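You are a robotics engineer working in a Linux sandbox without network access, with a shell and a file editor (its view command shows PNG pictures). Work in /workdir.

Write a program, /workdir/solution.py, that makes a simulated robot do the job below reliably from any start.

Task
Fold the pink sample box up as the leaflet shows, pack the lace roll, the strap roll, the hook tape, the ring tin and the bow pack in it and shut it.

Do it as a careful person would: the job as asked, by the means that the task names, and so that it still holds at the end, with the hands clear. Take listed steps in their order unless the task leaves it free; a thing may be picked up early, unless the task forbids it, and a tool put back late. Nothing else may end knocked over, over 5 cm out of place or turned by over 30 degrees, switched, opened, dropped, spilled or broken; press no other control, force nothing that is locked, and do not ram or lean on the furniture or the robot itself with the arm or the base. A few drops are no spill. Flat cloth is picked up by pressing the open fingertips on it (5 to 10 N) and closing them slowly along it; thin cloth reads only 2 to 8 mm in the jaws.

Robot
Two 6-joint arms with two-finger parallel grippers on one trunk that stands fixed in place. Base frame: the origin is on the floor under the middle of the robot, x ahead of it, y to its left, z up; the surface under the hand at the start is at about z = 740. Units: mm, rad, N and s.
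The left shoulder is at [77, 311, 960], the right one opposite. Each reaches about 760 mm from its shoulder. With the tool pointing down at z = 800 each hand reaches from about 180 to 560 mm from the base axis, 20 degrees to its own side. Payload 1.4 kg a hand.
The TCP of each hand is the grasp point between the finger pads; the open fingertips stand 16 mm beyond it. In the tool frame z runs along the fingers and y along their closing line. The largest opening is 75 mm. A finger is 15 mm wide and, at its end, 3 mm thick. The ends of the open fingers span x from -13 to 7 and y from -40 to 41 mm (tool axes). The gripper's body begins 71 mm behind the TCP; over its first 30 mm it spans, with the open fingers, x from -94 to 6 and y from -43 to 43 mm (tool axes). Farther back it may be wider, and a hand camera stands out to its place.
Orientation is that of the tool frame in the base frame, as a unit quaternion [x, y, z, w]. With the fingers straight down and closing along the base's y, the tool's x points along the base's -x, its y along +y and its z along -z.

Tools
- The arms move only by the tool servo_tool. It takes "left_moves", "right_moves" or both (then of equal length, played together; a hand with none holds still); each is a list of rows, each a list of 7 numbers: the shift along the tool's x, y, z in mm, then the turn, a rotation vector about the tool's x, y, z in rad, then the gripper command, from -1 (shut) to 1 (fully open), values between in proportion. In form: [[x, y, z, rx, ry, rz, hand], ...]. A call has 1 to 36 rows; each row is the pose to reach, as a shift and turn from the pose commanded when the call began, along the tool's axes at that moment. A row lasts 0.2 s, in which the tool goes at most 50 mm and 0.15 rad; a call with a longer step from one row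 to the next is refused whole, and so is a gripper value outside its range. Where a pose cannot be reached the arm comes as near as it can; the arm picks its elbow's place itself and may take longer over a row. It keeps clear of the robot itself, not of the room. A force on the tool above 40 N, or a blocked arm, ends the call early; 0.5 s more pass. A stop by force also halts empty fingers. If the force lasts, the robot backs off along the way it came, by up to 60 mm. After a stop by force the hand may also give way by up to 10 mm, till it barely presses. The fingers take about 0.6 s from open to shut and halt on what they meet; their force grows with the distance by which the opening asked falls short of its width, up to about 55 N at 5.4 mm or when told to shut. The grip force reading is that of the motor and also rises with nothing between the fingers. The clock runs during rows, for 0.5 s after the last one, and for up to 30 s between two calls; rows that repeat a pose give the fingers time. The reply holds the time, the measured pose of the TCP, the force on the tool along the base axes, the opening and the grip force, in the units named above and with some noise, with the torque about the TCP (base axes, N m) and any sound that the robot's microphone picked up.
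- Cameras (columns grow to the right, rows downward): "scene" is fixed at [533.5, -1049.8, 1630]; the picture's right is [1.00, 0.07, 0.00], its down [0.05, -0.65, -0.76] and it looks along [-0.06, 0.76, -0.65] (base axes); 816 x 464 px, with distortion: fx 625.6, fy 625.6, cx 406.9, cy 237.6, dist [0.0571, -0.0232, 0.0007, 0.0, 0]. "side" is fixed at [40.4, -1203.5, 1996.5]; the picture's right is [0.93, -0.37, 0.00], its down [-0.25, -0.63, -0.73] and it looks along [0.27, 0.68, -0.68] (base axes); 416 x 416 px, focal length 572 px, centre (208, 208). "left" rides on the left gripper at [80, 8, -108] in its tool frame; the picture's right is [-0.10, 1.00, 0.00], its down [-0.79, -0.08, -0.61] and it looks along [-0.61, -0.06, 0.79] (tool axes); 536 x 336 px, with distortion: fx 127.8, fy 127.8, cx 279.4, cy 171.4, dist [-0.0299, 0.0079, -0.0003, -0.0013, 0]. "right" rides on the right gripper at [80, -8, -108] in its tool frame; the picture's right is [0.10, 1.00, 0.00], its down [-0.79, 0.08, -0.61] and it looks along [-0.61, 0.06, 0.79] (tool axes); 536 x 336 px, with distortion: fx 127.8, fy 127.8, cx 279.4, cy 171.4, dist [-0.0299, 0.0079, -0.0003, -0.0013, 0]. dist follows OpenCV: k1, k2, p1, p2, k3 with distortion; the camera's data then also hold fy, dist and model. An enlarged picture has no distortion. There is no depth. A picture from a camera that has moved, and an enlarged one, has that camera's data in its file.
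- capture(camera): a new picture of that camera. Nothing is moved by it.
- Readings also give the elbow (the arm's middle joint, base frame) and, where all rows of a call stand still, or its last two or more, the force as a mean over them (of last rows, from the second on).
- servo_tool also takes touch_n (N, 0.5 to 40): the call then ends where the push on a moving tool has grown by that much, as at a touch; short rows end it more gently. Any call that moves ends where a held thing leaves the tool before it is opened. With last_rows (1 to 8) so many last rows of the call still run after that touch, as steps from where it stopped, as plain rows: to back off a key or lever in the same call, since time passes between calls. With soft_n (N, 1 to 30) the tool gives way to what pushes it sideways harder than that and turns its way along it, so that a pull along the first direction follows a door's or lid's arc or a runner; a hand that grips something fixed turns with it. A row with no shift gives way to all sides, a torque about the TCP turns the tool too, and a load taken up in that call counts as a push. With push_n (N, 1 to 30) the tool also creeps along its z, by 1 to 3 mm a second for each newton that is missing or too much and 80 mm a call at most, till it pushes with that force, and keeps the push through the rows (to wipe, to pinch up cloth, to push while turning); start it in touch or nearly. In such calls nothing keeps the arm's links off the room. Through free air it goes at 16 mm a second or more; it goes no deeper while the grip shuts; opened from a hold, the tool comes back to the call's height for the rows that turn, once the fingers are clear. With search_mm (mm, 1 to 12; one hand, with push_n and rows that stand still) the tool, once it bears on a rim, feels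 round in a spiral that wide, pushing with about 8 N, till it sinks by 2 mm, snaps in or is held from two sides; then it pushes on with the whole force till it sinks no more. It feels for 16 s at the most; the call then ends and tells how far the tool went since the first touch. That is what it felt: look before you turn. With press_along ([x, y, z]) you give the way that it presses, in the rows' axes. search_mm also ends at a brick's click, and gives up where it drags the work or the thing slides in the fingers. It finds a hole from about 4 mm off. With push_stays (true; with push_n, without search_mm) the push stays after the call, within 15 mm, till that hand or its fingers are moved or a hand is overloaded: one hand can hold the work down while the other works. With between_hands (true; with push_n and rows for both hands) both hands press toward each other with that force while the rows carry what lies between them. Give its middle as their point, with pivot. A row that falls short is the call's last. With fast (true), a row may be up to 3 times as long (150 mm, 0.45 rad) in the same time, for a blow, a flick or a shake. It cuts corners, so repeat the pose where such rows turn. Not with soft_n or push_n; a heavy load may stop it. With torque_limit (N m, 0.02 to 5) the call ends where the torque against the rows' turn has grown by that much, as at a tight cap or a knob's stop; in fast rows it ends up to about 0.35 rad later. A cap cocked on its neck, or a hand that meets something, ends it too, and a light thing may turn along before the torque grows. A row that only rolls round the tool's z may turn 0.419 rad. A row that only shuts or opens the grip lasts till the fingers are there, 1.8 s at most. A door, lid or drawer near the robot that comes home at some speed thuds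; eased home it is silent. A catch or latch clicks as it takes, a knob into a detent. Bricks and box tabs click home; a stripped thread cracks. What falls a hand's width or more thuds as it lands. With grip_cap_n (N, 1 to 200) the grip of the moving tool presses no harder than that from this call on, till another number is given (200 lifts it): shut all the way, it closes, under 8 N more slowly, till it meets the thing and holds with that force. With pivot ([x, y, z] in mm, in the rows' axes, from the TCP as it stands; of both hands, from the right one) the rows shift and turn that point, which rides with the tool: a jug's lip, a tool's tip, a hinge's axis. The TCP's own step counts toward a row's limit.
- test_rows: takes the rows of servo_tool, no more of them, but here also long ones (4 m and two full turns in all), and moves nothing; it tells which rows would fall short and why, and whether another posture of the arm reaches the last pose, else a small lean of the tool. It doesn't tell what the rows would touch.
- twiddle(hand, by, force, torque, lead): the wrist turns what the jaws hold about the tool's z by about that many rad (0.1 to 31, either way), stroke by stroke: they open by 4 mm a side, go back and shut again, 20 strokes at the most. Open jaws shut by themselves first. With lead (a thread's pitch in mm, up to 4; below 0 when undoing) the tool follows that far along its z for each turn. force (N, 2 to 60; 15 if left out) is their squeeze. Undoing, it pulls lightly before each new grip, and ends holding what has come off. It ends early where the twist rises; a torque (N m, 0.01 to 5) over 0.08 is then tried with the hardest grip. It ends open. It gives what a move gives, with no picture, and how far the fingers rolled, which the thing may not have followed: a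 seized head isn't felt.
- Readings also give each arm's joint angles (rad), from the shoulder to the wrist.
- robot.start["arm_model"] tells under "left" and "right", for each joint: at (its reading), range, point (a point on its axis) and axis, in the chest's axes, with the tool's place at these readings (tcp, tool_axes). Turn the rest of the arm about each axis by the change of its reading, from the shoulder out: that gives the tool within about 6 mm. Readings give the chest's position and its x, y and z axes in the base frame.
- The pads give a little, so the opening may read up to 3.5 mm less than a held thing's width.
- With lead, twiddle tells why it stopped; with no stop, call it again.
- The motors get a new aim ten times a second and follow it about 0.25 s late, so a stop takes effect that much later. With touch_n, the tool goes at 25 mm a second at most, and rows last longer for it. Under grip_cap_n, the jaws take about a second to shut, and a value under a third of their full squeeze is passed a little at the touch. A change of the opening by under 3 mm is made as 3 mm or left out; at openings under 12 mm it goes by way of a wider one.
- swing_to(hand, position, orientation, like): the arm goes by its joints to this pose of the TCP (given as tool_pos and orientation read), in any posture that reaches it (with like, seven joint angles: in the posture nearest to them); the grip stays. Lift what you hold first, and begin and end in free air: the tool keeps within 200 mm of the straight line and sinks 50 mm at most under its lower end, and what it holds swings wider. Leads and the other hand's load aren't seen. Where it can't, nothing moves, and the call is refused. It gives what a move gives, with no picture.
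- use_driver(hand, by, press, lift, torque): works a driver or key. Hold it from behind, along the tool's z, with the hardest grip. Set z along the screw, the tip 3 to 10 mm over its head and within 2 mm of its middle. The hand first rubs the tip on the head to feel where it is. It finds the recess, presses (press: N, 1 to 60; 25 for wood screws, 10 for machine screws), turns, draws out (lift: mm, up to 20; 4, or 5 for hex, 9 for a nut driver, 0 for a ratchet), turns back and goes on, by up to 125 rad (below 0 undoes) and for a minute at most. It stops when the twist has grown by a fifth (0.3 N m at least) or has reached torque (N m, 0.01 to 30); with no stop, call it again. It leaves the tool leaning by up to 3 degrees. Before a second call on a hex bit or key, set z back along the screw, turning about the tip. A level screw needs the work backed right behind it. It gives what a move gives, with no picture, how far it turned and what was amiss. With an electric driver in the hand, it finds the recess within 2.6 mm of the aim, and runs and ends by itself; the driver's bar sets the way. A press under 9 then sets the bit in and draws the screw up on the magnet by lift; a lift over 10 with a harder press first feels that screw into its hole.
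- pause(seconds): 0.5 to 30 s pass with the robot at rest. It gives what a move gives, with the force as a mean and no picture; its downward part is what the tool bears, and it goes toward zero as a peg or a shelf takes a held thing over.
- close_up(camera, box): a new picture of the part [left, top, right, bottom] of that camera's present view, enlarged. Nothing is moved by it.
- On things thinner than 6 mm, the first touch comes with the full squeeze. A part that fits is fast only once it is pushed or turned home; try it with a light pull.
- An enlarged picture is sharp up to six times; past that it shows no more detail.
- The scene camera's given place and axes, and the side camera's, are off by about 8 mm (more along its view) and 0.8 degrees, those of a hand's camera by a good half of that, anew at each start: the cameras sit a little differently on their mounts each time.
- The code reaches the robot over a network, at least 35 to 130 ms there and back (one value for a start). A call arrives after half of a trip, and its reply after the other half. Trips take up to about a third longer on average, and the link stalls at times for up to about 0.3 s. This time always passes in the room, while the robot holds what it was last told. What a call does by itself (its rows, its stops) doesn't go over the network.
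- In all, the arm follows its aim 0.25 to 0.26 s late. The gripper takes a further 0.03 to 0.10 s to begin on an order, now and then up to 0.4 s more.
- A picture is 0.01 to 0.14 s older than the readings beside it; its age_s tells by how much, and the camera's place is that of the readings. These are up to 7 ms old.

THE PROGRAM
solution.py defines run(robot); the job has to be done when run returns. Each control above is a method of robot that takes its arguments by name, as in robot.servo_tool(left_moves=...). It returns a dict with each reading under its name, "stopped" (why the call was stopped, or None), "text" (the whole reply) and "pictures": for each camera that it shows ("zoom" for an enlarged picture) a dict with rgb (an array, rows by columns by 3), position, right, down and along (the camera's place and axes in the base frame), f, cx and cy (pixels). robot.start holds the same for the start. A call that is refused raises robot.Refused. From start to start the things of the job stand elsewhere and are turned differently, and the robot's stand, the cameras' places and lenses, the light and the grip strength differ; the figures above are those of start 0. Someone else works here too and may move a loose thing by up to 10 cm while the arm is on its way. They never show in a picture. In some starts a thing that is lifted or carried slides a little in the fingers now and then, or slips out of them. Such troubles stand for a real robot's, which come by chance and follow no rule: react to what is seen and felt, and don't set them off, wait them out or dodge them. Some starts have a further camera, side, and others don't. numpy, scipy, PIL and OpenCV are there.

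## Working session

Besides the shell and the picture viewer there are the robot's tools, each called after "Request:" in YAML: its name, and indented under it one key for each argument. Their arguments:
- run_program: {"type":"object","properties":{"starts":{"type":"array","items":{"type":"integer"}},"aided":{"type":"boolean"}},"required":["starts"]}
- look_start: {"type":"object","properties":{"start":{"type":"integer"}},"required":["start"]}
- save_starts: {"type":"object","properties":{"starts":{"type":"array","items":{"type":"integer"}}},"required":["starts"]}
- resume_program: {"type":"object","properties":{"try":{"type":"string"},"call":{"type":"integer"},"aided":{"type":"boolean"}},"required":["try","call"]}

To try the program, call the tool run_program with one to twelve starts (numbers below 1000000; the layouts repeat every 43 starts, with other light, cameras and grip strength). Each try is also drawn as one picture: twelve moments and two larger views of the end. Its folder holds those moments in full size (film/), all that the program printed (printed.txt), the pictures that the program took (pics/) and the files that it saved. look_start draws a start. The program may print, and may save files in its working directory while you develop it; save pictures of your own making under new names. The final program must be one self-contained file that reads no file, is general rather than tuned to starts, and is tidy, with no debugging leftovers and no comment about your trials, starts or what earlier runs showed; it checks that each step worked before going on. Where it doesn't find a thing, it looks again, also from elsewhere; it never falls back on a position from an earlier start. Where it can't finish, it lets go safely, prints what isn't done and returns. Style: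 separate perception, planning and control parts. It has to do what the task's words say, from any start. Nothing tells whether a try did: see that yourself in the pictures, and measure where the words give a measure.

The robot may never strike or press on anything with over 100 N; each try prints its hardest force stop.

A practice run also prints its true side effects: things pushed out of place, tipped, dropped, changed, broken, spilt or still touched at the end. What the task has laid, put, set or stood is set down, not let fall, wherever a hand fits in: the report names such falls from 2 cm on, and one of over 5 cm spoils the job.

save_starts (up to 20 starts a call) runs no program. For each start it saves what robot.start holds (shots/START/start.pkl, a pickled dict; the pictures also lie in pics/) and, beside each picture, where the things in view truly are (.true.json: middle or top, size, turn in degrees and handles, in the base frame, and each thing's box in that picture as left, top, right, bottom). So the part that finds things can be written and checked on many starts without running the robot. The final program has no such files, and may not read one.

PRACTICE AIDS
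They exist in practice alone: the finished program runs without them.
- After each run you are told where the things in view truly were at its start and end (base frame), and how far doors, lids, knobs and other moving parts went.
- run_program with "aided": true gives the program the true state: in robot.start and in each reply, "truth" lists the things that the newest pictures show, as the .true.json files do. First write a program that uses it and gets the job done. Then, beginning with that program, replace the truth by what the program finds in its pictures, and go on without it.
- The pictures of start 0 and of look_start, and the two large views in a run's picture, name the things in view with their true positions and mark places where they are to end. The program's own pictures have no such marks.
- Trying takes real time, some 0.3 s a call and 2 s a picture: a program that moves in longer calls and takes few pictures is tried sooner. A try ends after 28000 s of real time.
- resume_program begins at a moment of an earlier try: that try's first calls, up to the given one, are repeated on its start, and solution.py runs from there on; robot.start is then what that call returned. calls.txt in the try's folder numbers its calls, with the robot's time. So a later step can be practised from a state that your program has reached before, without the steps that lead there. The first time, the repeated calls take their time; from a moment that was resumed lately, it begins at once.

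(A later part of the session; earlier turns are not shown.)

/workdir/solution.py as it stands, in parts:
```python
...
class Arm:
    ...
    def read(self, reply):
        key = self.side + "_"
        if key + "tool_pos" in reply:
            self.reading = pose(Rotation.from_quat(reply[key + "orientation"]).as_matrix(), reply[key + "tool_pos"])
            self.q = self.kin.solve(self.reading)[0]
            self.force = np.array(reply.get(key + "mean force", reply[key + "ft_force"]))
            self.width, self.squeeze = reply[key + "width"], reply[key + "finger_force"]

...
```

```bash
cd /workdir; for d in runs/100_start*; do echo -n "$d: "; grep -h "stand_lid" $d/printed.txt | head -1 | cut -c1-200; done; grep -n "def stand_lid" -A48 n/g_job.py; grep -n "class Hold" -A62 n/e_moves.py
```

```text
runs/100_start107: runs/100_start32: runs/100_start33: runs/100_start34: runs/100_start35: runs/100_start36: runs/100_start37: runs/100_start38: runs/100_start39: runs/100_start40: runs/100_start41: runs/100_start42: 138:class Hold:
139-    """Fingertips pressed on a panel that lies on the table: both if the hand stands level, else shut.
140-
141-    `later` are states that the box gets into meanwhile.
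142-    """
143-
144-    def __init__(self, arm, spot, turn, lean, press, tilt=0, later=()):
145-        self.arm, self.spot, self.turn, self.lean, self.tilt, self.press = arm, spot, turn, lean, tilt, press
146-        self.width, self.later = 0 if tilt else 60, later
147-        self.dislike = np.hypot(lean, tilt) / 60 + bool(tilt) * (0.2 if press < 20 else 1.1)       # one point holds less well than two
148-
149-    def aim(self, carton, height=0, pressing=False):
150-        axes = carton.place[:3, :3] @ frame(-Z, x=heading(self.turn * DEG)) @ rot([self.tilt * DEG, self.lean * DEG, 0])
151-        tip = np.array([5 * np.clip(-10 * axes[2, 0], -1, 1), -3 * np.sign(axes[2, 1]) * bool(self.tilt), 16])
152-        return aim_tip(axes, apply(carton.place, [*self.spot, CARD + height]), self.width, -Z * self.press * pressing, tip)
153-
154-    def stages(self, carton):
155-        flat = [name for name in ("base", "front wall", "wall top", "inner wall", "back wall", "lid") if abs(carton.folds[name]) < 10]
156-        return [Stage(self.aim(state, 0, True), state, flat, margin=self.press / 2 if state is carton else 3) for state in [carton, *self.later]]
157-
158-    @classmethod
159-    def options(cls, arms, spots, press, tilts=(0,), later=()):
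160-        return [cls(arm, spot, turn, lean, press, tilt, later) for arm in arms for spot in spots for turn in range(0, 360, 30)
161-                for lean in (-24, -12, 0, 12, 24) for tilt in tilts]
162-
163-
164-def roles(arms, carton, direction):
165-    """The arm on the side to which this direction of the box points, and the other one."""
166-    return arms[::-1] if (carton.place[:3, :3] @ direction)[1] < 0 else arms
167-
168-
169-class Roll:
170-    """An ear taken from above between the fingers and turned about its crease."""
171-
172-    def __init__(self, arm, name, side, lean, first):
173-        self.arm, self.name, self.side, self.lean, self.first = arm, name, side, lean, first
174-        self.last = 154 if "back" in name else 143
175-        self.dislike = abs(lean) / 50 + (first / 40 if first < 30 else 0)
176-
177-    def aim(self, carton, angle):
178-        return self.around(carton.folded({self.name: angle, PANELS[self.name].parent: 88 if angle > 30 else 94}))
179-
180-    def around(self, carton):
181-        panel, T = PANELS[self.name], carton.frame(self.name)
182-        up = X * np.sign(panel.edge[0])
183-        axes = frame(-up, x=panel.out * self.side) @ rot(self.lean * DEG * Y)
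184-        return aim_tip(T[:3, :3] @ axes, apply(T, panel.crease + up * 125 + panel.out * (34 + 6 * self.side)))
185-
186-    def entry(self, carton, height=0):
187-        """The hand turned as for the first angle, but with its open jaws round the ear as that stands."""
188-        return aim_tip(self.aim(carton, self.first).tool[:3, :3], apply(self.around(carton).tool, TIP) + Z * height, 44)
189-
190-    def stages(self, carton):
191-        touch = (self.name, PANELS[self.name].parent)
192-        return [Stage(self.entry(carton), carton, touch)] + \
193-            [Stage(self.aim(carton, a), carton.folded({self.name: a}), touch, 20) for a in (self.first, self.last, 70)]
194-
195-    @classmethod
196-    def need(cls, arms, carton, name):
197-        rest = carton.folds[name]
198-        rolls = [cls(arm, name, side, lean, first) for arm in arms for side in (1, -1) for lean in range(-24, 25, 8)
199-                 for first in ((0, 10, 20) if rest < 15 else (rest,))]
200-        spots = [(x, y) for x in (-40, 40) for y in (-150, -110, -40, 40, 160, 240)]
```

```bash
cd /workdir; ls runs/100_start34 | head; for d in runs/100_start*; do echo -n "$d: "; grep -ah "stand_lid" $d/*.txt | head -1 | cut -c1-200; echo; done | grep .; grep -n "def stand_lid" -B2 -A40 n/*.py | cut -d- -f3- | head -70; cat w/e102.py; cat w/mk.py
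```

```text
calls.txt
film
film.png
log.pkl
log.txt
pics
printed.txt
solution.py
runs/100_start107: 1106/1963s >> stand_lid LidPush(r name=back wall side=-1 lean=-16 along=25) Hold(l lean=0 spot=(-20, 0) turn=330 tilt=25) cost 1.3
runs/100_start32: 
runs/100_start33: 830/1507s >> stand_lid LidPush(r name=back wall side=-1 lean=0 along=0) Hold(l lean=0 spot=(-20, -20) turn=30 tilt=25) cost 1.9
runs/100_start34: 719/1272s >> stand_lid LidPush(r name=back wall side=-1 lean=0 along=-25) Hold(l lean=0 spot=(20, -20) turn=90 tilt=25) cost 2.2
runs/100_start35: 917/1571s >> stand_lid LidPush(r name=back wall side=-1 lean=-8 along=25) Hold(l lean=0 spot=(-20, -20) turn=0 tilt=25) cost 1.6
runs/100_start36: 862/1578s >> stand_lid LidPush(r name=back wall side=-1 lean=0 along=25) Hold(l lean=-12 spot=(-20, -20) turn=30 tilt=25) cost 1.8
runs/100_start37: 694/1273s >> stand_lid LidPush(r name=back wall side=-1 lean=-8 along=25) Hold(l lean=0 spot=(-20, -20) turn=0 tilt=25) cost 1.6
runs/100_start38: 794/1379s >> stand_lid LidPush(r name=back wall side=-1 lean=0 along=25) Hold(l lean=0 spot=(-20, -20) turn=0 tilt=25) cost 1.1
runs/100_start39: 911/1674s >> stand_lid LidPush(l name=back wall side=1 lean=0 along=0) Hold(r lean=12 spot=(-20, 0) turn=120 tilt=-25) cost 1.7
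runs/100_start40: 750/1363s >> stand_lid LidPush(r name=back wall side=-1 lean=-8 along=25) Hold(l lean=0 spot=(-20, -20) turn=330 tilt=25) cost 1.4
runs/100_start41: 819/1460s >> stand_lid LidPush(r name=back wall side=-1 lean=-8 along=25) Hold(l lean=0 spot=(-20, -20) turn=0 tilt=25) cost 1.5
runs/100_start42: 859/1590s >> stand_lid LidPush(r name=back wall side=-1 lean=0 along=0) Hold(l lean=12 spot=(0, 0) turn=60 tilt=25) cost 2.3
        return carton

n/f_skills.py:348:    def stand_lid(self, push, hold):
        """Push the back wall upright and let it sink back to where it rests."""
        rig, arm = self.rig, push.arm
        self.hold_down(hold)
        carton = self.lift_lid(push)
        self.eyes.expect(LidPush.RESTS, [6, 8])
        rig.wait(5)
        rig.move({arm: [push.aim(carton, step) for step in push.RAISE[:2:-1]]}, step=20)
        rig.shift(arm, 40 * carton.place[:3, 1], step=20)
        self.rise(hold.arm)
        self.inspect(hold.arm, ["back wall"])

    def lower_lid(self, push, tuck):
        """One hand brings the lid over while the other chocks the box and then goes over the lid's corner."""
        rig, arm, chock = self.rig, push.arm, Chock(tuck.grip, push.grip.along)
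        self.hold_down(chock)
        carton = self.lift_lid(push)
        self.eyes.expect([{"back wall": 90, "lid": lid} for lid in (62, 72, 82, 42)] + LidPush.RESTS[1::4], [2, 4])
        for step in push.SHUT:
            if sum(step[:2]) > carton.folds["back wall"] + carton.folds["lid"]:
                rig.move({arm: [push.aim(carton, step)]}, step=6, hold=1)
                rig.settle(arm, 3.5)
        rig.move({arm: [push.aim(carton, push.BEAR)]}, step=6, hold=1)
        rig.move({chock.arm: [chock.aim(carton), chock.aim(carton, 6)]}, step=10)
        rig.move({chock.arm: [chock.aim(carton, 24), chock.aim(carton, 115), tuck.on_lid(carton, 46, -10, 70)]}, step=18, hold=2)
        seen = self.look(chock.arm, 6)
        self.eyes.expect([{"back wall": 90, "lid": lid, "lid flap": flap} for lid, flap in ((90, 90), (82, 90), (76, 66))] + LidPush.RESTS,
                         [4, 5, 6])
        if seen.folds["back wall"] + seen.folds["lid"] < 140 or displacement(carton.place, seen.place) > 35:
            raise Trouble("the lid has not come over")
        return seen

    def back_up(self, chock, carton):
        """Take a hand off the lid and chock the box from behind with it."""
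        rig, arm = self.rig, chock.arm
        rig.unload(arm)
        off = shifted_aim(arm.aim, 14 * Z + 3 * carton.place[:3, 1])
        rig.move({arm: [off] + [chock.aim(carton, height) for height in (48, 22, 8)]}, step=12, hold=2)
        rig.settle(arm, 2)
        rig.move({arm: [chock.aim(carton), chock.aim(carton, 0, True)]}, step=8, hold=1)

import sys; sys.path.insert(0,'w'); from ed import sub
sub('n/e_moves.py','''    """Fingertips pressed on a panel that lies on the table: both if the hand stands level, else shut."""

    def __init__(self, arm, spot, turn, lean, press, tilt=0, places=()):
        self.arm, self.spot, self.turn, self.lean, self.tilt, self.press = arm, spot, turn, lean, tilt, press
        self.width, self.places = 0 if tilt else 60, places
''','''    """Fingertips pressed on a panel that lies on the table: both if the hand stands level, else shut.

    `later` are states that the box gets into meanwhile.
    """

    def __init__(self, arm, spot, turn, lean, press, tilt=0, later=()):
        self.arm, self.spot, self.turn, self.lean, self.tilt, self.press = arm, spot, turn, lean, tilt, press
        self.width, self.later = 0 if tilt else 60, later
''')
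sub('n/e_moves.py','''        return [Stage(self.aim(state, 0, True), state, flat, margin=self.press / 2)
                for state in [carton] + [carton.placed(place) for place in self.places]]

    @classmethod
    def options(cls, arms, spots, press, tilts=(0,), places=()):
        return [cls(arm, spot, turn, lean, press, tilt, places) for''','''        return [Stage(self.aim(state, 0, True), state, flat, margin=self.press / 2 if state is carton else 3) for state in [carton, *self.later]]

    @classmethod
    def options(cls, arms, spots, press, tilts=(0,), later=()):
        return [cls(arm, spot, turn, lean, press, tilt, later) for''')
sub('n/e_moves.py','''(-20, 0))), 16, (-25, 0, 25))''','''(-20, 0))), 16, (-25, 0, 25), [cls.state(carton, cls.RAISE[-1])])''')
sub('n/f_skills.py','''        arm, carton = hold.arm, self.hold_down(hold)
        aim = hold.aim(carton.placed(hold.places[-1]), 0, True)
        aim.force = aim.force + 0.35 * hold.press * unit(hold.places[-1][:3, 3] - carton.place[:3, 3] + 1e-6)''','''        arm, carton, end = hold.arm, self.hold_down(hold), hold.later[-1]
        aim = hold.aim(end, 0, True)
        aim.force = aim.force + 0.35 * hold.press * unit(end.place[:3, 3] - carton.place[:3, 3] + 1e-6)''')
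sub('n/g_job.py','''12, places=[sweep[-1].place]))''','''12, later=sweep[-1:]))''')
"""mk.py [final] | [extra.py] [run:start:call] : build solution.py"""
import sys,glob,pickle,zlib,base64
parts=''.join(open(f).read() for f in sorted(glob.glob('/workdir/n/*.py')))
if sys.argv[1:]!=['final']:
    parts+=open('/workdir/w/practice.py').read()
    for a in sys.argv[1:]:
        if ':' in a:
            r,st,n=map(int,a.split(':')); s=pickle.load(open('/workdir/runs/%03d_start%d/log.pkl'%(r,st),'rb'))['states'][n]
            parts+='RESUME.append(%r)\n'%base64.b64encode(zlib.compress(pickle.dumps(s)))
        else: parts+=open(a).read()
open('/workdir/solution.py','w').write(parts)
```

```bash
cd /workdir; rm -rf w/n_101; cp -r n w/n_101; python3 w/mk.py final; wc -l solution.py; python3 - <<'E'
import ast,re,collections
s=open('/workdir/solution.py').read(); t=ast.parse(s)
words=collections.Counter(re.findall(r'[A-Za-z_]\w*',s))
for n in ast.walk(t):
    if isinstance(n,(ast.FunctionDef,ast.ClassDef)) and words[n.name]<2: print('unused',n.name)
    if isinstance(n,ast.Assign):
        for g in n.targets:
            for x in ast.walk(g):
                if isinstance(x,ast.Name) and words[x.id]<2 and x.id!='_': print('unused var',x.id,x.lineno)
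                if isinstance(x,ast.Attribute) and words[x.attr]<2: print('unused attr',x.attr,x.lineno)
    if isinstance(n,(ast.Import,ast.ImportFrom)):
        for a in n.names:
            if words[(a.asname or a.name).split('.')[0]]<2: print('unused import',a.name)
print('longest',max(map(len,s.splitlines())),sum(len(l)>150 for l in s.splitlines()))
E
grep -n -i -E "trial|debug|todo|truth|pickle|open\(|practice|earlier|\brun [0-9]|start [0-9]|LOG" solution.py | head -20; grep -n "print(" solution.py; head -30 solution.py; tail -50 solution.py
```

```text
2893 solution.py
unused attr INTER_NEAREST 513
longest 149 0
405:# Colours as (log red/green, log blue/green), with the table as grey.
473:        logs = np.log(self.rgb + 6)
474:        self.chroma = logs[..., ::2] - logs[..., 1:2] - self.arm.cast.astype(np.float32)
475:        self.brightness = logs.mean(2)
694:        surprise = 0.5 * squares[:6].sum() + 2.5 * np.log1p(squares[6:] / 4).sum()
702:        trials = [Fit(self.view, self.prior, self.doubt, self.pivot, (self.MIDDLE, self.NEAR), start) for start in starts]
703:        return max(max(trials, key=lambda fit: fit.score).refine(), self, key=lambda fit: fit.score + margin * (fit is self))
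778:        ground = cv2.morphologyEx(ground, operation, np.ones((int(size / cell) | 1,) * 2))
801:        maps = [cv2.morphologyEx(np.float32(np.nan_to_num(np.clip(scores, -1, 1))), cv2.MORPH_CLOSE, disc(7 // cell))
860:    white = cv2.morphologyEx(np.uint8(np.sum(votes + [np.zeros((len(xs), len(ys)))], 0) > 0), cv2.MORPH_CLOSE, np.ones((3, 3)))
2746:        """The first step that is due. That an earlier one has come undone has to be seen twice."""
2767:                print("%s: %s; trying again" % (step.what, trouble))
2845:                print("%s: %s; trying again" % (self.doing, trouble))
2890:        print("The box is folded, packed and shut.")
2893:        print("Not done: %s and what comes after it (%s)." % (job.doing, trouble))
"""Folds a die-cut sample box, packs five things in it and shuts its lid.

Parts: geometry, models, perception, control, planning, and the job that uses them.
Lengths are in mm and forces in N; folds and hand tilts are in degrees, other angles in rad.
"""
import contextlib
import copy
import functools
import itertools

import cv2
import numpy as np
from scipy.optimize import least_squares
from scipy.spatial.transform import Rotation

# ---------------------------------------------------------------------------
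# Geometry (poses are 4 x 4 matrices)
# ---------------------------------------------------------------------------

DEG = np.pi / 180
X, Y, Z = np.eye(3)


class Trouble(Exception):
    """A step did not come out as it should."""


class Slip(Trouble):
    """Something has left the fingers."""

            except Trouble as trouble:
                print("%s: %s; trying again" % (self.doing, trouble))
                self.recover()
            thing.packed = thing.seen and lies_inside(self.carton, thing) and lies_apart(thing.place, self.room.things)

    def make_way(self):
        """Draw the box aside for one of the things that are left."""
        for thing in self.room.loose_things:
            place = self.planner.place_beside(self.carton, thing)
            if place is not None:
                try:
                    return self.move_box(place)
                except Trouble:
                    self.recover()

    def pack_all(self):
        for bearable in (2.6, 3.2, 4.5, 4.5, 4.5, 8):
            for thing in sorted(self.room.things, key=lambda thing: thing.is_round):        # a block needs more choice of places
                self.pack(thing, bearable)
            if 4 < bearable < 8:
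                self.make_way()
        if self.room.loose_things:
            self.doing = "packing the " + " and the ".join(thing.name for thing in self.room.loose_things)
            raise Trouble("the hands cannot get it into the box")

    def run(self):
        self.survey()
        self.fold_and_pack()

    def fold_and_pack(self):
        steps = []
        for more in (self.side_steps, self.front_steps, self.wing_steps):
            steps += more()
            self.perform(steps)
        lift, stand, shut = self.lid_steps()
        self.perform([lift, stand])
        self.pack_all()
        self.perform([shut])
        for arm in self.arms:
            self.skills.park(arm)


def run(robot):
    job = Job(robot)
    try:
        job.run()
        print("The box is folded, packed and shut.")
    except (Trouble, robot.Refused) as trouble:
        job.skills.let_go()
        print("Not done: %s and what comes after it (%s)." % (job.doing, trouble))
```

Request:
run_program:
  starts: [43,44,45,46,47,48,49,75,77,82,85,150]

```text
start 43: the program ran to its end; ended at 2100 s after 1147 calls; force stops 0; side effects: none; picture: runs/101_start43/film.png
truly, at the start (base frame, mm): pink sample box middle [466.0, 69.0, 741.0], turned -167.0 degrees; lace roll middle [466.0, 343.0, 752.0], turned 137.0 degrees; pink sample box inside top [467.0, 67.0, 743.0], turned -167.0 degrees; strap roll middle [613.0, 293.0, 749.0], turned 169.0 degrees; hook tape middle [696.0, -281.0, 754.0], turned 41.0 degrees; ring tin middle [546.0, -323.0, 750.0], turned -33.0 degrees; bow pack middle [530.0, -407.0, 751.0], turned -65.0 degrees; pink sample box right front ear middle [322.0, 146.0, 741.0], turned to -0.0 degrees (shut 90.0, open 0.0); pink sample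 box front wall middle [443.0, 170.0, 741.0], turned to -0.0 degrees (shut 90.0, open 0.0); pink sample box wall top middle [438.0, 196.0, 741.0], turned to -0.0 degrees (shut 90.0, open 0.0); pink sample box inner wall middle [432.0, 220.0, 741.0], turned to 0.0 degrees (shut 90.0, open 0.0); pink sample box right side middle [345.0, 41.0, 741.0], turned to 0.0 degrees (shut 90.0, open 0.0); pink sample box left front ear middle [564.0, 200.0, 741.0], turned to -0.0 degrees (shut 90.0, open 0.0); pink sample box right back ear middle [368.0, -60.0, 741.0], turned to 0.0 degrees (shut 90.0, open 0.0); pink sample box back wall middle [489.0, -33.0, 741.0], turned to -0.0 degrees (shut 90.0, open 0.0); pink sample box left side middle [587.0, 96.0, 741.0], turned to 0.0 degrees (shut 90.0, open 0.0)
truly, at the end (base frame, mm): pink sample box middle [451.0, -8.0, 741.0], turned 179.0 degrees; lace roll middle [393.0, -43.0, 755.0], turned -122.0 degrees; pink sample box inside top [451.0, -10.0, 743.0], turned 179.0 degrees; strap roll middle [506.0, 24.0, 752.0], turned -89.0 degrees; hook tape middle [398.0, 23.0, 757.0], turned -57.0 degrees; ring tin middle [454.0, -8.0, 753.0], turned -151.0 degrees; bow pack middle [509.0, -45.0, 754.0], turned 180.0 degrees; pink sample box right front ear middle [379.0, 71.0, 764.0], turned to 89.6 degrees (shut 90.0, open 0.0); pink sample box right back ear middle [374.0, -86.0, 764.0], turned to 89.3 degrees (shut 90.0, open 0.0); pink sample box wall top middle [452.0, 70.0, 787.0], turned to 89.9 degrees (shut 90.0, open 0.0); pink sample box front wall middle [452.0, 74.0, 764.0], turned to 89.3 degrees (shut 90.0, open 0.0); pink sample box inner wall middle [452.0, 66.0, 764.0], turned to 89.2 degrees (shut 90.0, open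 0.0); pink sample box lid flap middle [452.0, 62.0, 771.0], turned to 87.4 degrees (shut 90.0, open 0.0); pink sample box back wall middle [450.0, -91.0, 764.0], turned to 87.1 degrees (shut 90.0, open 0.0)
truly, parts that move: pink sample box right front ear turns from 90 (shut) to 0 (open) degrees: -0 at the start, -26.7 to 142.4 on the way, 89.6 at the end; pink sample box front wall turns from 90 (shut) to 0 (open) degrees: -0 at the start, -0.7 to 91.3 on the way, 89.3 at the end; pink sample box wall top turns from 90 (shut) to 0 (open) degrees: -0 at the start, -0.1 to 97.6 on the way, 89.9 at the end; pink sample box inner wall turns from 90 (shut) to 0 (open) degrees: 0 at the start, -1 to 108 on the way, 89.2 at the end; pink sample box right side turns from 90 (shut) to 0 (open) degrees: 0 at the start, 0 to 147.6 on the way, 89.4 at the end; pink sample box left front ear turns from 90 (shut) to 0 (open) degrees: -0 at the start, -22 to 132.9 on the way, 89.6 at the end; pink sample box right back ear turns from 90 (shut) to 0 (open) degrees: 0 at the start, -27.1 to 153.6 on the way, 89.3 at the end; pink sample box back wall turns from 90 (shut) to 0 (open) degrees: -0 at the start, -4.1 to 90.6 on the way, 87.1 at the end
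packing the bow pack: the bow pack is not where it should be; trying again
packing the hook tape: the box has been moved; trying again
The box is folded, packed and shut.

start 44: the program ran to its end; ended at 1902 s after 1046 calls; force stops 1, the hardest at 40 N; side effects: none; picture: runs/101_start44/film.png
truly, at the start (base frame, mm): pink sample box middle [431.0, 102.0, 741.0], turned 150.0 degrees; lace roll middle [308.0, 447.0, 752.0], turned 171.0 degrees; pink sample box inside top [430.0, 100.0, 743.0], turned 150.0 degrees; strap roll middle [460.0, 472.0, 749.0], turned 177.0 degrees; hook tape middle [541.0, -120.0, 754.0], turned -79.0 degrees; ring tin middle [566.0, -203.0, 750.0], turned -43.0 degrees; bow pack middle [356.0, -266.0, 751.0], turned -119.0 degrees; pink sample box right side middle [323.0, 164.0, 741.0], turned to 0.0 degrees (shut 90.0, open 0.0); pink sample box right front ear middle [377.0, 256.0, 741.0], turned to -0.0 degrees (shut 90.0, open 0.0); pink sample box front wall middle [483.0, 192.0, 741.0], turned to -0.0 degrees (shut 90.0, open 0.0); pink sample box right back ear middle [271.0, 74.0, 741.0], turned to 0.0 degrees (shut 90.0, open 0.0); pink sample box wall top middle [496.0, 214.0, 741.0], turned to -0.0 degrees (shut 90.0, open 0.0); pink sample box inner wall middle [509.0, 236.0, 741.0], turned to 0.0 degrees (shut 90.0, open 0.0); pink sample box back wall middle [378.0, 12.0, 741.0], turned to -0.0 degrees (shut 90.0, open 0.0); pink sample box right lid wing middle [228.0, -19.0, 741.0], turned to 0.0 degrees (shut 90.0, open 0.0); pink sample box left side middle [538.0, 40.0, 741.0], turned to 0.0 degrees (shut 90.0, open 0.0)
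truly, at the end (base frame, mm): pink sample box middle [374.0, 74.0, 741.0], turned -153.0 degrees; lace roll middle [440.0, 69.0, 755.0], turned -100.0 degrees; pink sample box inside top [375.0, 73.0, 743.0], turned -153.0 degrees; strap roll middle [311.0, 77.0, 752.0], turned -134.0 degrees; hook tape middle [407.0, 125.0, 757.0], turned 29.0 degrees; ring tin middle [365.0, 97.0, 753.0], turned -54.0 degrees; bow pack middle [342.0, 19.0, 754.0], turned -153.0 degrees; pink sample box wall top middle [338.0, 144.0, 787.0], turned to 80.3 degrees (shut 90.0, open 0.0); pink sample box left front ear middle [402.0, 178.0, 764.0], turned to 89.6 degrees (shut 90.0, open 0.0); pink sample box front wall middle [336.0, 147.0, 764.0], turned to 89.4 degrees (shut 90.0, open 0.0); pink sample box inner wall middle [339.0, 141.0, 766.0], turned to 98.7 degrees (shut 90.0, open 0.0); pink sample box lid flap middle [341.0, 137.0, 762.0], turned to 84.8 degrees (shut 90.0, open 0.0); pink sample box right front ear middle [273.0, 110.0, 764.0], turned to 89.6 degrees (shut 90.0, open 0.0); pink sample box lid middle [377.0, 68.0, 783.0], turned to 94.9 degrees (shut 90.0, open 0.0); pink sample box left side middle [464.0, 121.0, 764.0], turned to 89.8 degrees (shut 90.0, open 0.0); pink sample box left lid wing middle [461.0, 114.0, 766.0], turned to 93.9 degrees (shut 90.0, open 0.0)
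truly, parts that move: pink sample box right side turns from 90 (shut) to 0 (open) degrees: 0 at the start, 0 to 147.6 on the way, 89.9 at the end; pink sample box right front ear turns from 90 (shut) to 0 (open) degrees: -0 at the start, -26 to 142.9 on the way, 89.6 at the end; pink sample box front wall turns from 90 (shut) to 0 (open) degrees: -0 at the start, -1.6 to 91.2 on the way, 89.4 at the end; pink sample box right back ear turns from 90 (shut) to 0 (open) degrees: 0 at the start, -26.4 to 153 on the way, 89.4 at the end; pink sample box wall top turns from 90 (shut) to 0 (open) degrees: -0 at the start, -0 to 97.4 on the way, 80.3 at the end; pink sample box inner wall turns from 90 (shut) to 0 (open) degrees: 0 at the start, -0.3 to 110.3 on the way, 98.7 at the end; pink sample box back wall turns from 90 (shut) to 0 (open) degrees: -0 at the start, -0.9 to 90.6 on the way, 87.4 at the end; pink sample box right lid wing turns from 90 (shut) to 0 (open) degrees: 0 at the start, 0 to 167.5 on the way, 95.7 at the end
creasing the right side: a move fell short: stopped in row 4 (left hand): the force on the tool passed its limit at 40 N (the readings are from after the stop); the commanded pose is now the measured one; trying again
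The box is folded, packed and shut.

start 45: the program ran to its end; ended at 1795 s after 950 calls; force stops 0; side effects: none; picture: runs/101_start45/film.png
truly, at the start (base frame, mm): pink sample box middle [387.0, -8.0, 741.0], turned 43.0 degrees; lace roll middle [476.0, 331.0, 752.0], turned 38.0 degrees; pink sample box inside top [386.0, -7.0, 743.0], turned 43.0 degrees; strap roll middle [269.0, 362.0, 749.0], turned 61.0 degrees; hook tape middle [451.0, -411.0, 754.0], turned 102.0 degrees; ring tin middle [478.0, -262.0, 750.0], turned -73.0 degrees; bow pack middle [353.0, -288.0, 751.0], turned -63.0 degrees; pink sample box back wall middle [316.0, 68.0, 741.0], turned to -0.0 degrees (shut 90.0, open 0.0); pink sample box lid middle [249.0, 141.0, 741.0], turned to -0.0 degrees (shut 90.0, open 0.0); pink sample box left side middle [296.0, -92.0, 741.0], turned to 0.0 degrees (shut 90.0, open 0.0); pink sample box left front ear middle [368.0, -171.0, 741.0], turned to 0.0 degrees (shut 90.0, open 0.0); pink sample box left lid wing middle [163.0, 66.0, 741.0], turned to 0.0 degrees (shut 90.0, open 0.0); pink sample box left back ear middle [225.0, -16.0, 741.0], turned to 0.0 degrees (shut 90.0, open 0.0); pink sample box lid flap middle [184.0, 211.0, 741.0], turned to 0.0 degrees (shut 90.0, open 0.0); pink sample box right lid wing middle [331.0, 221.0, 741.0], turned to 0.0 degrees (shut 90.0, open 0.0); pink sample box right back ear middle [407.0, 152.0, 741.0], turned to 0.0 degrees (shut 90.0, open 0.0)
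truly, at the end (base frame, mm): pink sample box middle [475.0, -57.0, 741.0], turned 6.0 degrees; lace roll middle [421.0, -100.0, 755.0], turned -157.0 degrees; pink sample box inside top [474.0, -56.0, 743.0], turned 6.0 degrees; strap roll middle [520.0, -18.0, 752.0], turned -13.0 degrees; hook tape middle [532.0, -83.0, 757.0], turned -10.0 degrees; ring tin middle [474.0, -56.0, 753.0], turned 14.0 degrees; bow pack middle [414.0, -29.0, 754.0], turned 6.0 degrees; pink sample box left front ear middle [410.0, -143.0, 764.0], turned to 89.6 degrees (shut 90.0, open 0.0); pink sample box wall top middle [483.0, -136.0, 787.0], turned to 85.0 degrees (shut 90.0, open 0.0); pink sample box front wall middle [483.0, -139.0, 764.0], turned to 89.4 degrees (shut 90.0, open 0.0); pink sample box inner wall middle [483.0, -132.0, 765.0], turned to 94.1 degrees (shut 90.0, open 0.0); pink sample box left side middle [373.0, -68.0, 764.0], turned to 89.2 degrees (shut 90.0, open 0.0); pink sample box lid flap middle [482.0, -127.0, 767.0], turned to 86.5 degrees (shut 90.0, open 0.0); pink sample box left lid wing middle [378.0, -64.0, 768.0], turned to 91.5 degrees (shut 90.0, open 0.0)
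truly, parts that move: pink sample box back wall turns from 90 (shut) to 0 (open) degrees: -0 at the start, -0.5 to 90.6 on the way, 87.4 at the end; pink sample box lid turns from 90 (shut) to 0 (open) degrees: -0 at the start, -1.1 to 93.1 on the way, 93.1 at the end; pink sample box left side turns from 90 (shut) to 0 (open) degrees: 0 at the start, 0 to 145.1 on the way, 89.2 at the end; pink sample box left front ear turns from 90 (shut) to 0 (open) degrees: 0 at the start, -19.6 to 142 on the way, 89.6 at the end; pink sample box left lid wing turns from 90 (shut) to 0 (open) degrees: 0 at the start, 0 to 162.8 on the way, 91.5 at the end; pink sample box left back ear turns from 90 (shut) to 0 (open) degrees: 0 at the start, -20 to 153.7 on the way, 90 at the end; pink sample box lid flap turns from 90 (shut) to 0 (open) degrees: 0 at the start, 0 to 114.3 on the way, 86.5 at the end; pink sample box right lid wing turns from 90 (shut) to 0 (open) degrees: 0 at the start, 0 to 166.6 on the way, 93.8 at the end
The box is folded, packed and shut.

start 46: the program ran to its end; ended at 2294 s after 1293 calls; force stops 0; side effects: none; picture: runs/101_start46/film.png
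truly, at the start (base frame, mm): pink sample box middle [459.0, 14.0, 741.0], turned -174.0 degrees; lace roll middle [405.0, 261.0, 752.0], turned 75.0 degrees; pink sample box inside top [459.0, 12.0, 743.0], turned -174.0 degrees; strap roll middle [299.0, 207.0, 749.0], turned -148.0 degrees; hook tape middle [243.0, -223.0, 754.0], turned 6.0 degrees; ring tin middle [316.0, -343.0, 750.0], turned 70.0 degrees; bow pack middle [476.0, -453.0, 751.0], turned -45.0 degrees; pink sample box right lid wing middle [366.0, -203.0, 741.0], turned to 0.0 degrees (shut 90.0, open 0.0); pink sample box right back ear middle [346.0, -101.0, 741.0], turned to 0.0 degrees (shut 90.0, open 0.0); pink sample box lid middle [479.0, -189.0, 741.0], turned to 0.0 degrees (shut 90.0, open 0.0); pink sample box lid flap middle [488.0, -283.0, 741.0], turned to 0.0 degrees (shut 90.0, open 0.0); pink sample box back wall middle [469.0, -90.0, 741.0], turned to -0.0 degrees (shut 90.0, open 0.0); pink sample box right side middle [336.0, 2.0, 741.0], turned to 0.0 degrees (shut 90.0, open 0.0); moulded cup middle [542.0, 746.0, 1000.0], turned 180.0 degrees; pink sample box left lid wing middle [593.0, -180.0, 741.0], turned to 0.0 degrees (shut 90.0, open 0.0); pink sample box inner wall middle [444.0, 169.0, 741.0], turned to 0.0 degrees (shut 90.0, open 0.0)
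truly, at the end (base frame, mm): pink sample box middle [358.0, 93.0, 741.0], turned -179.0 degrees; lace roll middle [300.0, 122.0, 755.0], turned 115.0 degrees; pink sample box inside top [358.0, 91.0, 743.0], turned -179.0 degrees; strap roll middle [413.0, 58.0, 752.0], turned 173.0 degrees; hook tape middle [409.0, 124.0, 757.0], turned -51.0 degrees; ring tin middle [358.0, 118.0, 753.0], turned 170.0 degrees; bow pack middle [303.0, 56.0, 754.0], turned 1.0 degrees; pink sample box right front ear middle [284.0, 170.0, 764.0], turned to 89.6 degrees (shut 90.0, open 0.0); pink sample box wall top middle [357.0, 172.0, 787.0], turned to 84.6 degrees (shut 90.0, open 0.0); pink sample box front wall middle [357.0, 175.0, 764.0], turned to 89.4 degrees (shut 90.0, open 0.0); pink sample box inner wall middle [357.0, 168.0, 765.0], turned to 94.5 degrees (shut 90.0, open 0.0); pink sample box lid flap middle [357.0, 163.0, 764.0], turned to 85.3 degrees (shut 90.0, open 0.0); pink sample box left front ear middle [430.0, 173.0, 764.0], turned to 89.6 degrees (shut 90.0, open 0.0); pink sample box right side middle [256.0, 92.0, 764.0], turned to 90.4 degrees (shut 90.0, open 0.0); pink sample box right lid wing middle [262.0, 87.0, 767.0], turned to 94.8 degrees (shut 90.0, open 0.0); pink sample box lid middle [358.0, 86.0, 784.0], turned to 94.3 degrees (shut 90.0, open 0.0)
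truly, parts that move: pink sample box right lid wing turns from 90 (shut) to 0 (open) degrees: 0 at the start, 0 to 168 on the way, 94.8 at the end; pink sample box right back ear turns from 90 (shut) to 0 (open) degrees: 0 at the start, -27.4 to 153.6 on the way, 90 at the end; pink sample box lid turns from 90 (shut) to 0 (open) degrees: 0 at the start, -1 to 94.3 on the way, 94.3 at the end; pink sample box lid flap turns from 90 (shut) to 0 (open) degrees: 0 at the start, 0 to 106.7 on the way, 85.3 at the end; pink sample box back wall turns from 90 (shut) to 0 (open) degrees: -0 at the start, -0.6 to 90.6 on the way, 87.3 at the end; pink sample box right side turns from 90 (shut) to 0 (open) degrees: 0 at the start, 0 to 147.7 on the way, 90.4 at the end; pink sample box left lid wing turns from 90 (shut) to 0 (open) degrees: 0 at the start, 0 to 163.8 on the way, 92.1 at the end; pink sample box inner wall turns from 90 (shut) to 0 (open) degrees: 0 at the start, -0.8 to 110.4 on the way, 94.5 at the end
bending up the left side: a move fell short: stopped in row 9 (left hand): the arm was blocked (hand on something outside); the commanded pose is now the measured one; trying again
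The box is folded, packed and shut.

start 47: the program ran to its end; ended at 1933 s after 998 calls; force stops 0; side effects: none; picture: runs/101_start47/film.png
truly, at the start (base frame, mm): pink sample box middle [453.0, 146.0, 741.0], turned -178.0 degrees; lace roll middle [411.0, 403.0, 752.0], turned -141.0 degrees; pink sample box inside top [453.0, 145.0, 743.0], turned -178.0 degrees; strap roll middle [511.0, 431.0, 749.0], turned 128.0 degrees; hook tape middle [481.0, -229.0, 754.0], turned 5.0 degrees; ring tin middle [348.0, -229.0, 750.0], turned 10.0 degrees; bow pack middle [621.0, -213.0, 751.0], turned 161.0 degrees; pink sample box right front ear middle [324.0, 248.0, 741.0], turned to -0.0 degrees (shut 90.0, open 0.0); pink sample box right side middle [328.0, 141.0, 741.0], turned to 0.0 degrees (shut 90.0, open 0.0); pink sample box front wall middle [448.0, 250.0, 741.0], turned to -0.0 degrees (shut 90.0, open 0.0); pink sample box wall top middle [447.0, 276.0, 741.0], turned to -0.0 degrees (shut 90.0, open 0.0); pink sample box inner wall middle [446.0, 302.0, 741.0], turned to 0.0 degrees (shut 90.0, open 0.0); pink sample box right back ear middle [333.0, 38.0, 741.0], turned to 0.0 degrees (shut 90.0, open 0.0); pink sample box back wall middle [457.0, 42.0, 741.0], turned to -0.0 degrees (shut 90.0, open 0.0); pink sample box left front ear middle [572.0, 258.0, 741.0], turned to -0.0 degrees (shut 90.0, open 0.0); pink sample box left side middle [577.0, 151.0, 741.0], turned to 0.0 degrees (shut 90.0, open 0.0)
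truly, at the end (base frame, mm): pink sample box middle [422.0, 136.0, 741.0], turned 159.0 degrees; lace roll middle [357.0, 123.0, 755.0], turned -60.0 degrees; pink sample box inside top [422.0, 135.0, 743.0], turned 159.0 degrees; strap roll middle [383.0, 184.0, 752.0], turned 129.0 degrees; hook tape middle [484.0, 144.0, 757.0], turned 105.0 degrees; ring tin middle [419.0, 136.0, 753.0], turned -87.0 degrees; bow pack middle [461.0, 84.0, 754.0], turned 159.0 degrees; pink sample box right front ear middle [382.0, 236.0, 764.0], turned to 89.6 degrees (shut 90.0, open 0.0); pink sample box right side middle [327.0, 172.0, 764.0], turned to 89.6 degrees (shut 90.0, open 0.0); pink sample box right lid wing middle [331.0, 166.0, 768.0], turned to 93.3 degrees (shut 90.0, open 0.0); pink sample box wall top middle [450.0, 210.0, 787.0], turned to 82.3 degrees (shut 90.0, open 0.0); pink sample box front wall middle [451.0, 213.0, 764.0], turned to 89.4 degrees (shut 90.0, open 0.0); pink sample box inner wall middle [449.0, 206.0, 765.0], turned to 96.7 degrees (shut 90.0, open 0.0); pink sample box lid flap middle [447.0, 202.0, 766.0], turned to 86.1 degrees (shut 90.0, open 0.0); pink sample box lid middle [420.0, 130.0, 785.0], turned to 93.5 degrees (shut 90.0, open 0.0); pink sample box right back ear middle [323.0, 90.0, 764.0], turned to 89.4 degrees (shut 90.0, open 0.0)
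truly, parts that move: pink sample box right front ear turns from 90 (shut) to 0 (open) degrees: -0 at the start, -19.5 to 142.7 on the way, 89.6 at the end; pink sample box right side turns from 90 (shut) to 0 (open) degrees: 0 at the start, 0 to 145.4 on the way, 89.6 at the end; pink sample box front wall turns from 90 (shut) to 0 (open) degrees: -0 at the start, -1.3 to 90 on the way, 89.4 at the end; pink sample box wall top turns from 90 (shut) to 0 (open) degrees: -0 at the start, -0 to 97.5 on the way, 82.3 at the end; pink sample box inner wall turns from 90 (shut) to 0 (open) degrees: 0 at the start, -0.9 to 110.5 on the way, 96.7 at the end; pink sample box right back ear turns from 90 (shut) to 0 (open) degrees: 0 at the start, -19.6 to 153.1 on the way, 89.4 at the end; pink sample box back wall turns from 90 (shut) to 0 (open) degrees: -0 at the start, -0.8 to 90.6 on the way, 87.2 at the end; pink sample box left front ear turns from 90 (shut) to 0 (open) degrees: -0 at the start, -25.7 to 142.4 on the way, 89.6 at the end
The box is folded, packed and shut.

start 48: the program ran to its end; ended at 1853 s after 1007 calls; force stops 0; side effects: none; picture: runs/101_start48/film.png
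truly, at the start (base frame, mm): pink sample box middle [464.0, 96.0, 741.0], turned 163.0 degrees; lace roll middle [644.0, 369.0, 752.0], turned 51.0 degrees; pink sample box inside top [463.0, 94.0, 743.0], turned 163.0 degrees; strap roll middle [501.0, 389.0, 749.0], turned 53.0 degrees; hook tape middle [448.0, -458.0, 754.0], turned -179.0 degrees; ring tin middle [441.0, -293.0, 750.0], turned -109.0 degrees; bow pack middle [557.0, -252.0, 751.0], turned -63.0 degrees; pink sample box right front ear middle [375.0, 234.0, 741.0], turned to -0.0 degrees (shut 90.0, open 0.0); pink sample box inner wall middle [508.0, 245.0, 741.0], turned to 0.0 degrees (shut 90.0, open 0.0); pink sample box lid flap middle [379.0, -189.0, 741.0], turned to 0.0 degrees (shut 90.0, open 0.0); pink sample box wall top middle [501.0, 221.0, 741.0], turned to -0.0 degrees (shut 90.0, open 0.0); pink sample box front wall middle [494.0, 196.0, 741.0], turned to -0.0 degrees (shut 90.0, open 0.0); moulded cup middle [642.0, 796.0, 1000.0], turned 180.0 degrees; pink sample box right side middle [345.0, 132.0, 741.0], turned to 0.0 degrees (shut 90.0, open 0.0)
truly, at the end (base frame, mm): pink sample box middle [453.0, 76.0, 741.0], turned 167.0 degrees; lace roll middle [515.0, 97.0, 755.0], turned 118.0 degrees; pink sample box inside top [453.0, 74.0, 743.0], turned 167.0 degrees; strap roll middle [392.0, 55.0, 752.0], turned 141.0 degrees; hook tape middle [408.0, 120.0, 757.0], turned 28.0 degrees; ring tin middle [448.0, 75.0, 753.0], turned 39.0 degrees; bow pack middle [499.0, 29.0, 754.0], turned -14.0 degrees; pink sample box right front ear middle [400.0, 169.0, 764.0], turned to 89.6 degrees (shut 90.0, open 0.0); pink sample box wall top middle [471.0, 152.0,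 787.0], turned to 84.9 degrees (shut 90.0, open 0.0); pink sample box right side middle [354.0, 99.0, 764.0], turned to 90.2 degrees (shut 90.0, open 0.0); pink sample box right lid wing middle [359.0, 93.0, 767.0], turned to 94.2 degrees (shut 90.0, open 0.0); pink sample box front wall middle [472.0, 155.0, 764.0], turned to 89.4 degrees (shut 90.0, open 0.0); pink sample box inner wall middle [470.0, 148.0, 765.0], turned to 94.1 degrees (shut 90.0, open 0.0); pink sample box lid flap middle [469.0, 144.0, 764.0], turned to 85.3 degrees (shut 90.0, open 0.0); pink sample box lid middle [452.0, 69.0, 784.0], turned to 94.4 degrees (shut 90.0, open 0.0)
truly, parts that move: pink sample box right front ear turns from 90 (shut) to 0 (open) degrees: -0 at the start, -26.9 to 137.3 on the way, 89.6 at the end; pink sample box inner wall turns from 90 (shut) to 0 (open) degrees: 0 at the start, -0.2 to 110 on the way, 94.1 at the end; pink sample box lid flap turns from 90 (shut) to 0 (open) degrees: 0 at the start, 0 to 124.5 on the way, 85.3 at the end; pink sample box wall top turns from 90 (shut) to 0 (open) degrees: -0 at the start, -0.1 to 97.4 on the way, 84.9 at the end; pink sample box front wall turns from 90 (shut) to 0 (open) degrees: -0 at the start, -0.2 to 91.4 on the way, 89.4 at the end; pink sample box right side turns from 90 (shut) to 0 (open) degrees: 0 at the start, 0 to 147.8 on the way, 90.2 at the end; pink sample box right lid wing turns from 90 (shut) to 0 (open) degrees: 0 at the start, 0 to 167 on the way, 94.2 at the end; pink sample box lid turns from 90 (shut) to 0 (open) degrees: -0 at the start, -0.6 to 94.4 on the way, 94.4 at the end
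The box is folded, packed and shut.

start 49: the program ran to its end; ended at 1922 s after 1048 calls; force stops 0; side effects: none; picture: runs/101_start49/film.png
truly, at the start (base frame, mm): pink sample box middle [425.0, 72.0, 741.0], turned 148.0 degrees; lace roll middle [534.0, 398.0, 752.0], turned 6.0 degrees; pink sample box inside top [424.0, 71.0, 743.0], turned 148.0 degrees; strap roll middle [340.0, 325.0, 749.0], turned 63.0 degrees; hook tape middle [609.0, -400.0, 754.0], turned 89.0 degrees; ring tin middle [384.0, -371.0, 750.0], turned 131.0 degrees; bow pack middle [516.0, -464.0, 751.0], turned 144.0 degrees; pink sample box right side middle [320.0, 139.0, 741.0], turned to 0.0 degrees (shut 90.0, open 0.0); pink sample box left lid wing middle [412.0, -163.0, 741.0], turned to 0.0 degrees (shut 90.0, open 0.0); pink sample box right back ear middle [265.0, 51.0, 741.0], turned to 0.0 degrees (shut 90.0, open 0.0); pink sample box lid middle [317.0, -100.0, 741.0], turned to -0.0 degrees (shut 90.0, open 0.0); pink sample box lid flap middle [267.0, -180.0, 741.0], turned to 0.0 degrees (shut 90.0, open 0.0); pink sample box right front ear middle [377.0, 229.0, 741.0], turned to -0.0 degrees (shut 90.0, open 0.0); pink sample box back wall middle [370.0, -16.0, 741.0], turned to -0.0 degrees (shut 90.0, open 0.0); pink sample box left back ear middle [475.0, -81.0, 741.0], turned to 0.0 degrees (shut 90.0, open 0.0); pink sample box front wall middle [481.0, 161.0, 741.0], turned to -0.0 degrees (shut 90.0, open 0.0)
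truly, at the end (base frame, mm): pink sample box middle [472.0, 43.0, 741.0], turned 165.0 degrees; lace roll middle [428.0, 91.0, 755.0], turned 31.0 degrees; pink sample box inside top [472.0, 41.0, 743.0], turned 165.0 degrees; strap roll middle [532.0, 62.0, 752.0], turned 28.0 degrees; hook tape middle [517.0, -3.0, 757.0], turned 74.0 degrees; ring tin middle [479.0, 32.0, 753.0], turned 35.0 degrees; bow pack middle [411.0, 26.0, 754.0], turned 166.0 degrees; pink sample box right front ear middle [422.0, 137.0, 764.0], turned to 89.6 degrees (shut 90.0, open 0.0); pink sample box wall top middle [492.0, 119.0, 787.0], turned to 80.6 degrees (shut 90.0, open 0.0); pink sample box right side middle [374.0, 68.0, 764.0], turned to 90.4 degrees (shut 90.0, open 0.0); pink sample box right lid wing middle [378.0, 63.0, 767.0], turned to 93.6 degrees (shut 90.0, open 0.0); pink sample box front wall middle [493.0, 122.0, 764.0], turned to 89.4 degrees (shut 90.0, open 0.0); pink sample box inner wall middle [491.0, 115.0, 766.0], turned to 98.4 degrees (shut 90.0, open 0.0); pink sample box lid flap middle [490.0, 111.0, 764.0], turned to 85.4 degrees (shut 90.0, open 0.0)
truly, parts that move: pink sample box right side turns from 90 (shut) to 0 (open) degrees: 0 at the start, 0 to 147.8 on the way, 90.4 at the end; pink sample box left lid wing turns from 90 (shut) to 0 (open) degrees: 0 at the start, 0 to 166.2 on the way, 89.9 at the end; pink sample box right back ear turns from 90 (shut) to 0 (open) degrees: 0 at the start, -27.1 to 153 on the way, 90 at the end; pink sample box lid turns from 90 (shut) to 0 (open) degrees: -0 at the start, -0.9 to 94.3 on the way, 94.3 at the end; pink sample box lid flap turns from 90 (shut) to 0 (open) degrees: 0 at the start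, 0 to 107.9 on the way, 85.4 at the end; pink sample box right front ear turns from 90 (shut) to 0 (open) degrees: -0 at the start, -26.8 to 142 on the way, 89.6 at the end; pink sample box back wall turns from 90 (shut) to 0 (open) degrees: -0 at the start, -0.8 to 90.6 on the way, 87.3 at the end; pink sample box left back ear turns from 90 (shut) to 0 (open) degrees: 0 at the start, -26.6 to 153.8 on the way, 89.4 at the end
shutting the lid: the box has been moved; trying again
The box is folded, packed and shut.

start 75: the program ran to its end; ended at 1927 s after 1081 calls; force stops 0; side effects: none; picture: runs/101_start75/film.png
truly, at the start (base frame, mm): pink sample box middle [400.0, 159.0, 741.0], turned 173.0 degrees; lace roll middle [238.0, 339.0, 752.0], turned 92.0 degrees; pink sample box inside top [400.0, 157.0, 743.0], turned 173.0 degrees; strap roll middle [415.0, 426.0, 749.0], turned -36.0 degrees; hook tape middle [534.0, -185.0, 754.0], turned -100.0 degrees; ring tin middle [374.0, -251.0, 750.0], turned 50.0 degrees; bow pack middle [565.0, -288.0, 751.0], turned -106.0 degrees; pink sample box right front ear middle [290.0, 280.0, 741.0], turned to -0.0 degrees (shut 90.0, open 0.0); pink sample box right side middle [277.0, 174.0, 741.0], turned to 0.0 degrees (shut 90.0, open 0.0); pink sample box front wall middle [413.0, 262.0, 741.0], turned to -0.0 degrees (shut 90.0, open 0.0); pink sample box wall top middle [416.0, 288.0, 741.0], turned to -0.0 degrees (shut 90.0, open 0.0); pink sample box inner wall middle [419.0, 313.0, 741.0], turned to 0.0 degrees (shut 90.0, open 0.0); pink sample box right back ear middle [265.0, 71.0, 741.0], turned to 0.0 degrees (shut 90.0, open 0.0); pink sample box back wall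 middle [388.0, 55.0, 741.0], turned to -0.0 degrees (shut 90.0, open 0.0); pink sample box left front ear middle [536.0, 250.0, 741.0], turned to -0.0 degrees (shut 90.0, open 0.0); pink sample box left side middle [524.0, 144.0, 741.0], turned to 0.0 degrees (shut 90.0, open 0.0)
truly, at the end (base frame, mm): pink sample box middle [392.0, 2.0, 741.0], turned -170.0 degrees; lace roll middle [343.0, -41.0, 755.0], turned 82.0 degrees; pink sample box inside top [393.0, 1.0, 743.0], turned -170.0 degrees; strap roll middle [437.0, 44.0, 752.0], turned -67.0 degrees; hook tape middle [330.0, 26.0, 757.0], turned -110.0 degrees; ring tin middle [393.0, 2.0, 753.0], turned 119.0 degrees; bow pack middle [455.0, -20.0, 754.0], turned 10.0 degrees; pink sample box right back ear middle [332.0, -89.0, 764.0], turned to 89.4 degrees (shut 90.0, open 0.0); pink sample box wall top middle [378.0, 80.0, 787.0], turned to 80.3 degrees (shut 90.0, open 0.0); pink sample box right front ear middle [306.0, 66.0, 764.0], turned to 89.6 degrees (shut 90.0, open 0.0); pink sample box front wall middle [377.0, 83.0, 764.0], turned to 89.4 degrees (shut 90.0, open 0.0); pink sample box inner wall middle [379.0, 76.0, 766.0], turned to 98.7 degrees (shut 90.0, open 0.0); pink sample box lid flap middle [380.0, 71.0, 762.0], turned to 84.8 degrees (shut 90.0, open 0.0); pink sample box back wall middle [407.0, -79.0, 764.0], turned to 87.4 degrees (shut 90.0, open 0.0); pink sample box left front ear middle [449.0, 93.0, 764.0], turned to 89.6 degrees (shut 90.0, open 0.0)
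truly, parts that move: pink sample box right front ear turns from 90 (shut) to 0 (open) degrees: -0 at the start, -28.7 to 142.5 on the way, 89.6 at the end; pink sample box right side turns from 90 (shut) to 0 (open) degrees: 0 at the start, 0 to 148.7 on the way, 89.8 at the end; pink sample box front wall turns from 90 (shut) to 0 (open) degrees: -0 at the start, -0.2 to 91.1 on the way, 89.4 at the end; pink sample box wall top turns from 90 (shut) to 0 (open) degrees: -0 at the start, -0.2 to 97.7 on the way, 80.3 at the end; pink sample box inner wall turns from 90 (shut) to 0 (open) degrees: 0 at the start, -0.9 to 109.8 on the way, 98.7 at the end; pink sample box right back ear turns from 90 (shut) to 0 (open) degrees: 0 at the start, -29.1 to 153.9 on the way, 89.4 at the end; pink sample box back wall turns from 90 (shut) to 0 (open) degrees: -0 at the start, -0.2 to 90.6 on the way, 87.4 at the end; pink sample box left front ear turns from 90 (shut) to 0 (open) degrees: -0 at the start, -27.8 to 142.7 on the way, 89.6 at the end
The box is folded, packed and shut.

start 77: the program ran to its end; ended at 1889 s after 1060 calls; force stops 1, the hardest at 40 N; side effects: none; picture: runs/101_start77/film.png
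truly, at the start (base frame, mm): pink sample box middle [474.0, 126.0, 741.0], turned -171.0 degrees; lace roll middle [565.0, 383.0, 752.0], turned -122.0 degrees; pink sample box inside top [475.0, 124.0, 743.0], turned -171.0 degrees; strap roll middle [432.0, 409.0, 749.0], turned -12.0 degrees; hook tape middle [632.0, -280.0, 754.0], turned -58.0 degrees; ring tin middle [541.0, -257.0, 750.0], turned 15.0 degrees; bow pack middle [492.0, -413.0, 751.0], turned 71.0 degrees; pink sample box right front ear middle [335.0, 212.0, 741.0], turned to -0.0 degrees (shut 90.0, open 0.0); pink sample box right side middle [352.0, 106.0, 741.0], turned to 0.0 degrees (shut 90.0, open 0.0); pink sample box front wall middle [458.0, 229.0, 741.0], turned to -0.0 degrees (shut 90.0, open 0.0); pink sample box wall top middle [454.0, 254.0, 741.0], turned to -0.0 degrees (shut 90.0, open 0.0); pink sample box inner wall middle [450.0, 279.0, 741.0], turned to 0.0 degrees (shut 90.0, open 0.0); pink sample box right back ear middle [368.0, 4.0, 741.0], turned to 0.0 degrees (shut 90.0, open 0.0); pink sample box back wall middle [491.0, 23.0, 741.0], turned to -0.0 degrees (shut 90.0, open 0.0); pink sample box left front ear middle [580.0, 250.0, 741.0], turned to -0.0 degrees (shut 90.0, open 0.0); pink sample box left side middle [597.0, 145.0, 741.0], turned to 0.0 degrees (shut 90.0, open 0.0)
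truly, at the end (base frame, mm): pink sample box middle [450.0, 132.0, 741.0], turned 169.0 degrees; lace roll middle [393.0, 109.0, 755.0], turned 127.0 degrees; pink sample box inside top [450.0, 131.0, 743.0], turned 169.0 degrees; strap roll middle [404.0, 176.0, 752.0], turned -3.0 degrees; hook tape middle [507.0, 153.0, 757.0], turned 111.0 degrees; ring tin middle [451.0, 132.0, 753.0], turned 86.0 degrees; bow pack middle [496.0, 85.0, 754.0], turned -12.0 degrees; pink sample box right front ear middle [393.0, 223.0, 764.0], turned to 89.6 degrees (shut 90.0, open 0.0); pink sample box wall top middle [465.0, 209.0, 787.0], turned to 87.9 degrees (shut 90.0, open 0.0); pink sample box right side middle [350.0, 152.0, 764.0], turned to 90.3 degrees (shut 90.0, open 0.0); pink sample box right lid wing middle [355.0, 146.0, 767.0], turned to 93.0 degrees (shut 90.0, open 0.0); pink sample box front wall middle [466.0, 213.0, 764.0], turned to 89.3 degrees (shut 90.0, open 0.0); pink sample box inner wall middle [464.0, 206.0, 765.0], turned to 91.2 degrees (shut 90.0, open 0.0); pink sample box lid flap middle [463.0, 201.0, 764.0], turned to 85.4 degrees (shut 90.0, open 0.0); pink sample box lid middle [449.0, 125.0, 784.0], turned to 94.2 degrees (shut 90.0, open 0.0); pink sample box left front ear middle [537.0, 195.0, 764.0], turned to 89.6 degrees (shut 90.0, open 0.0)
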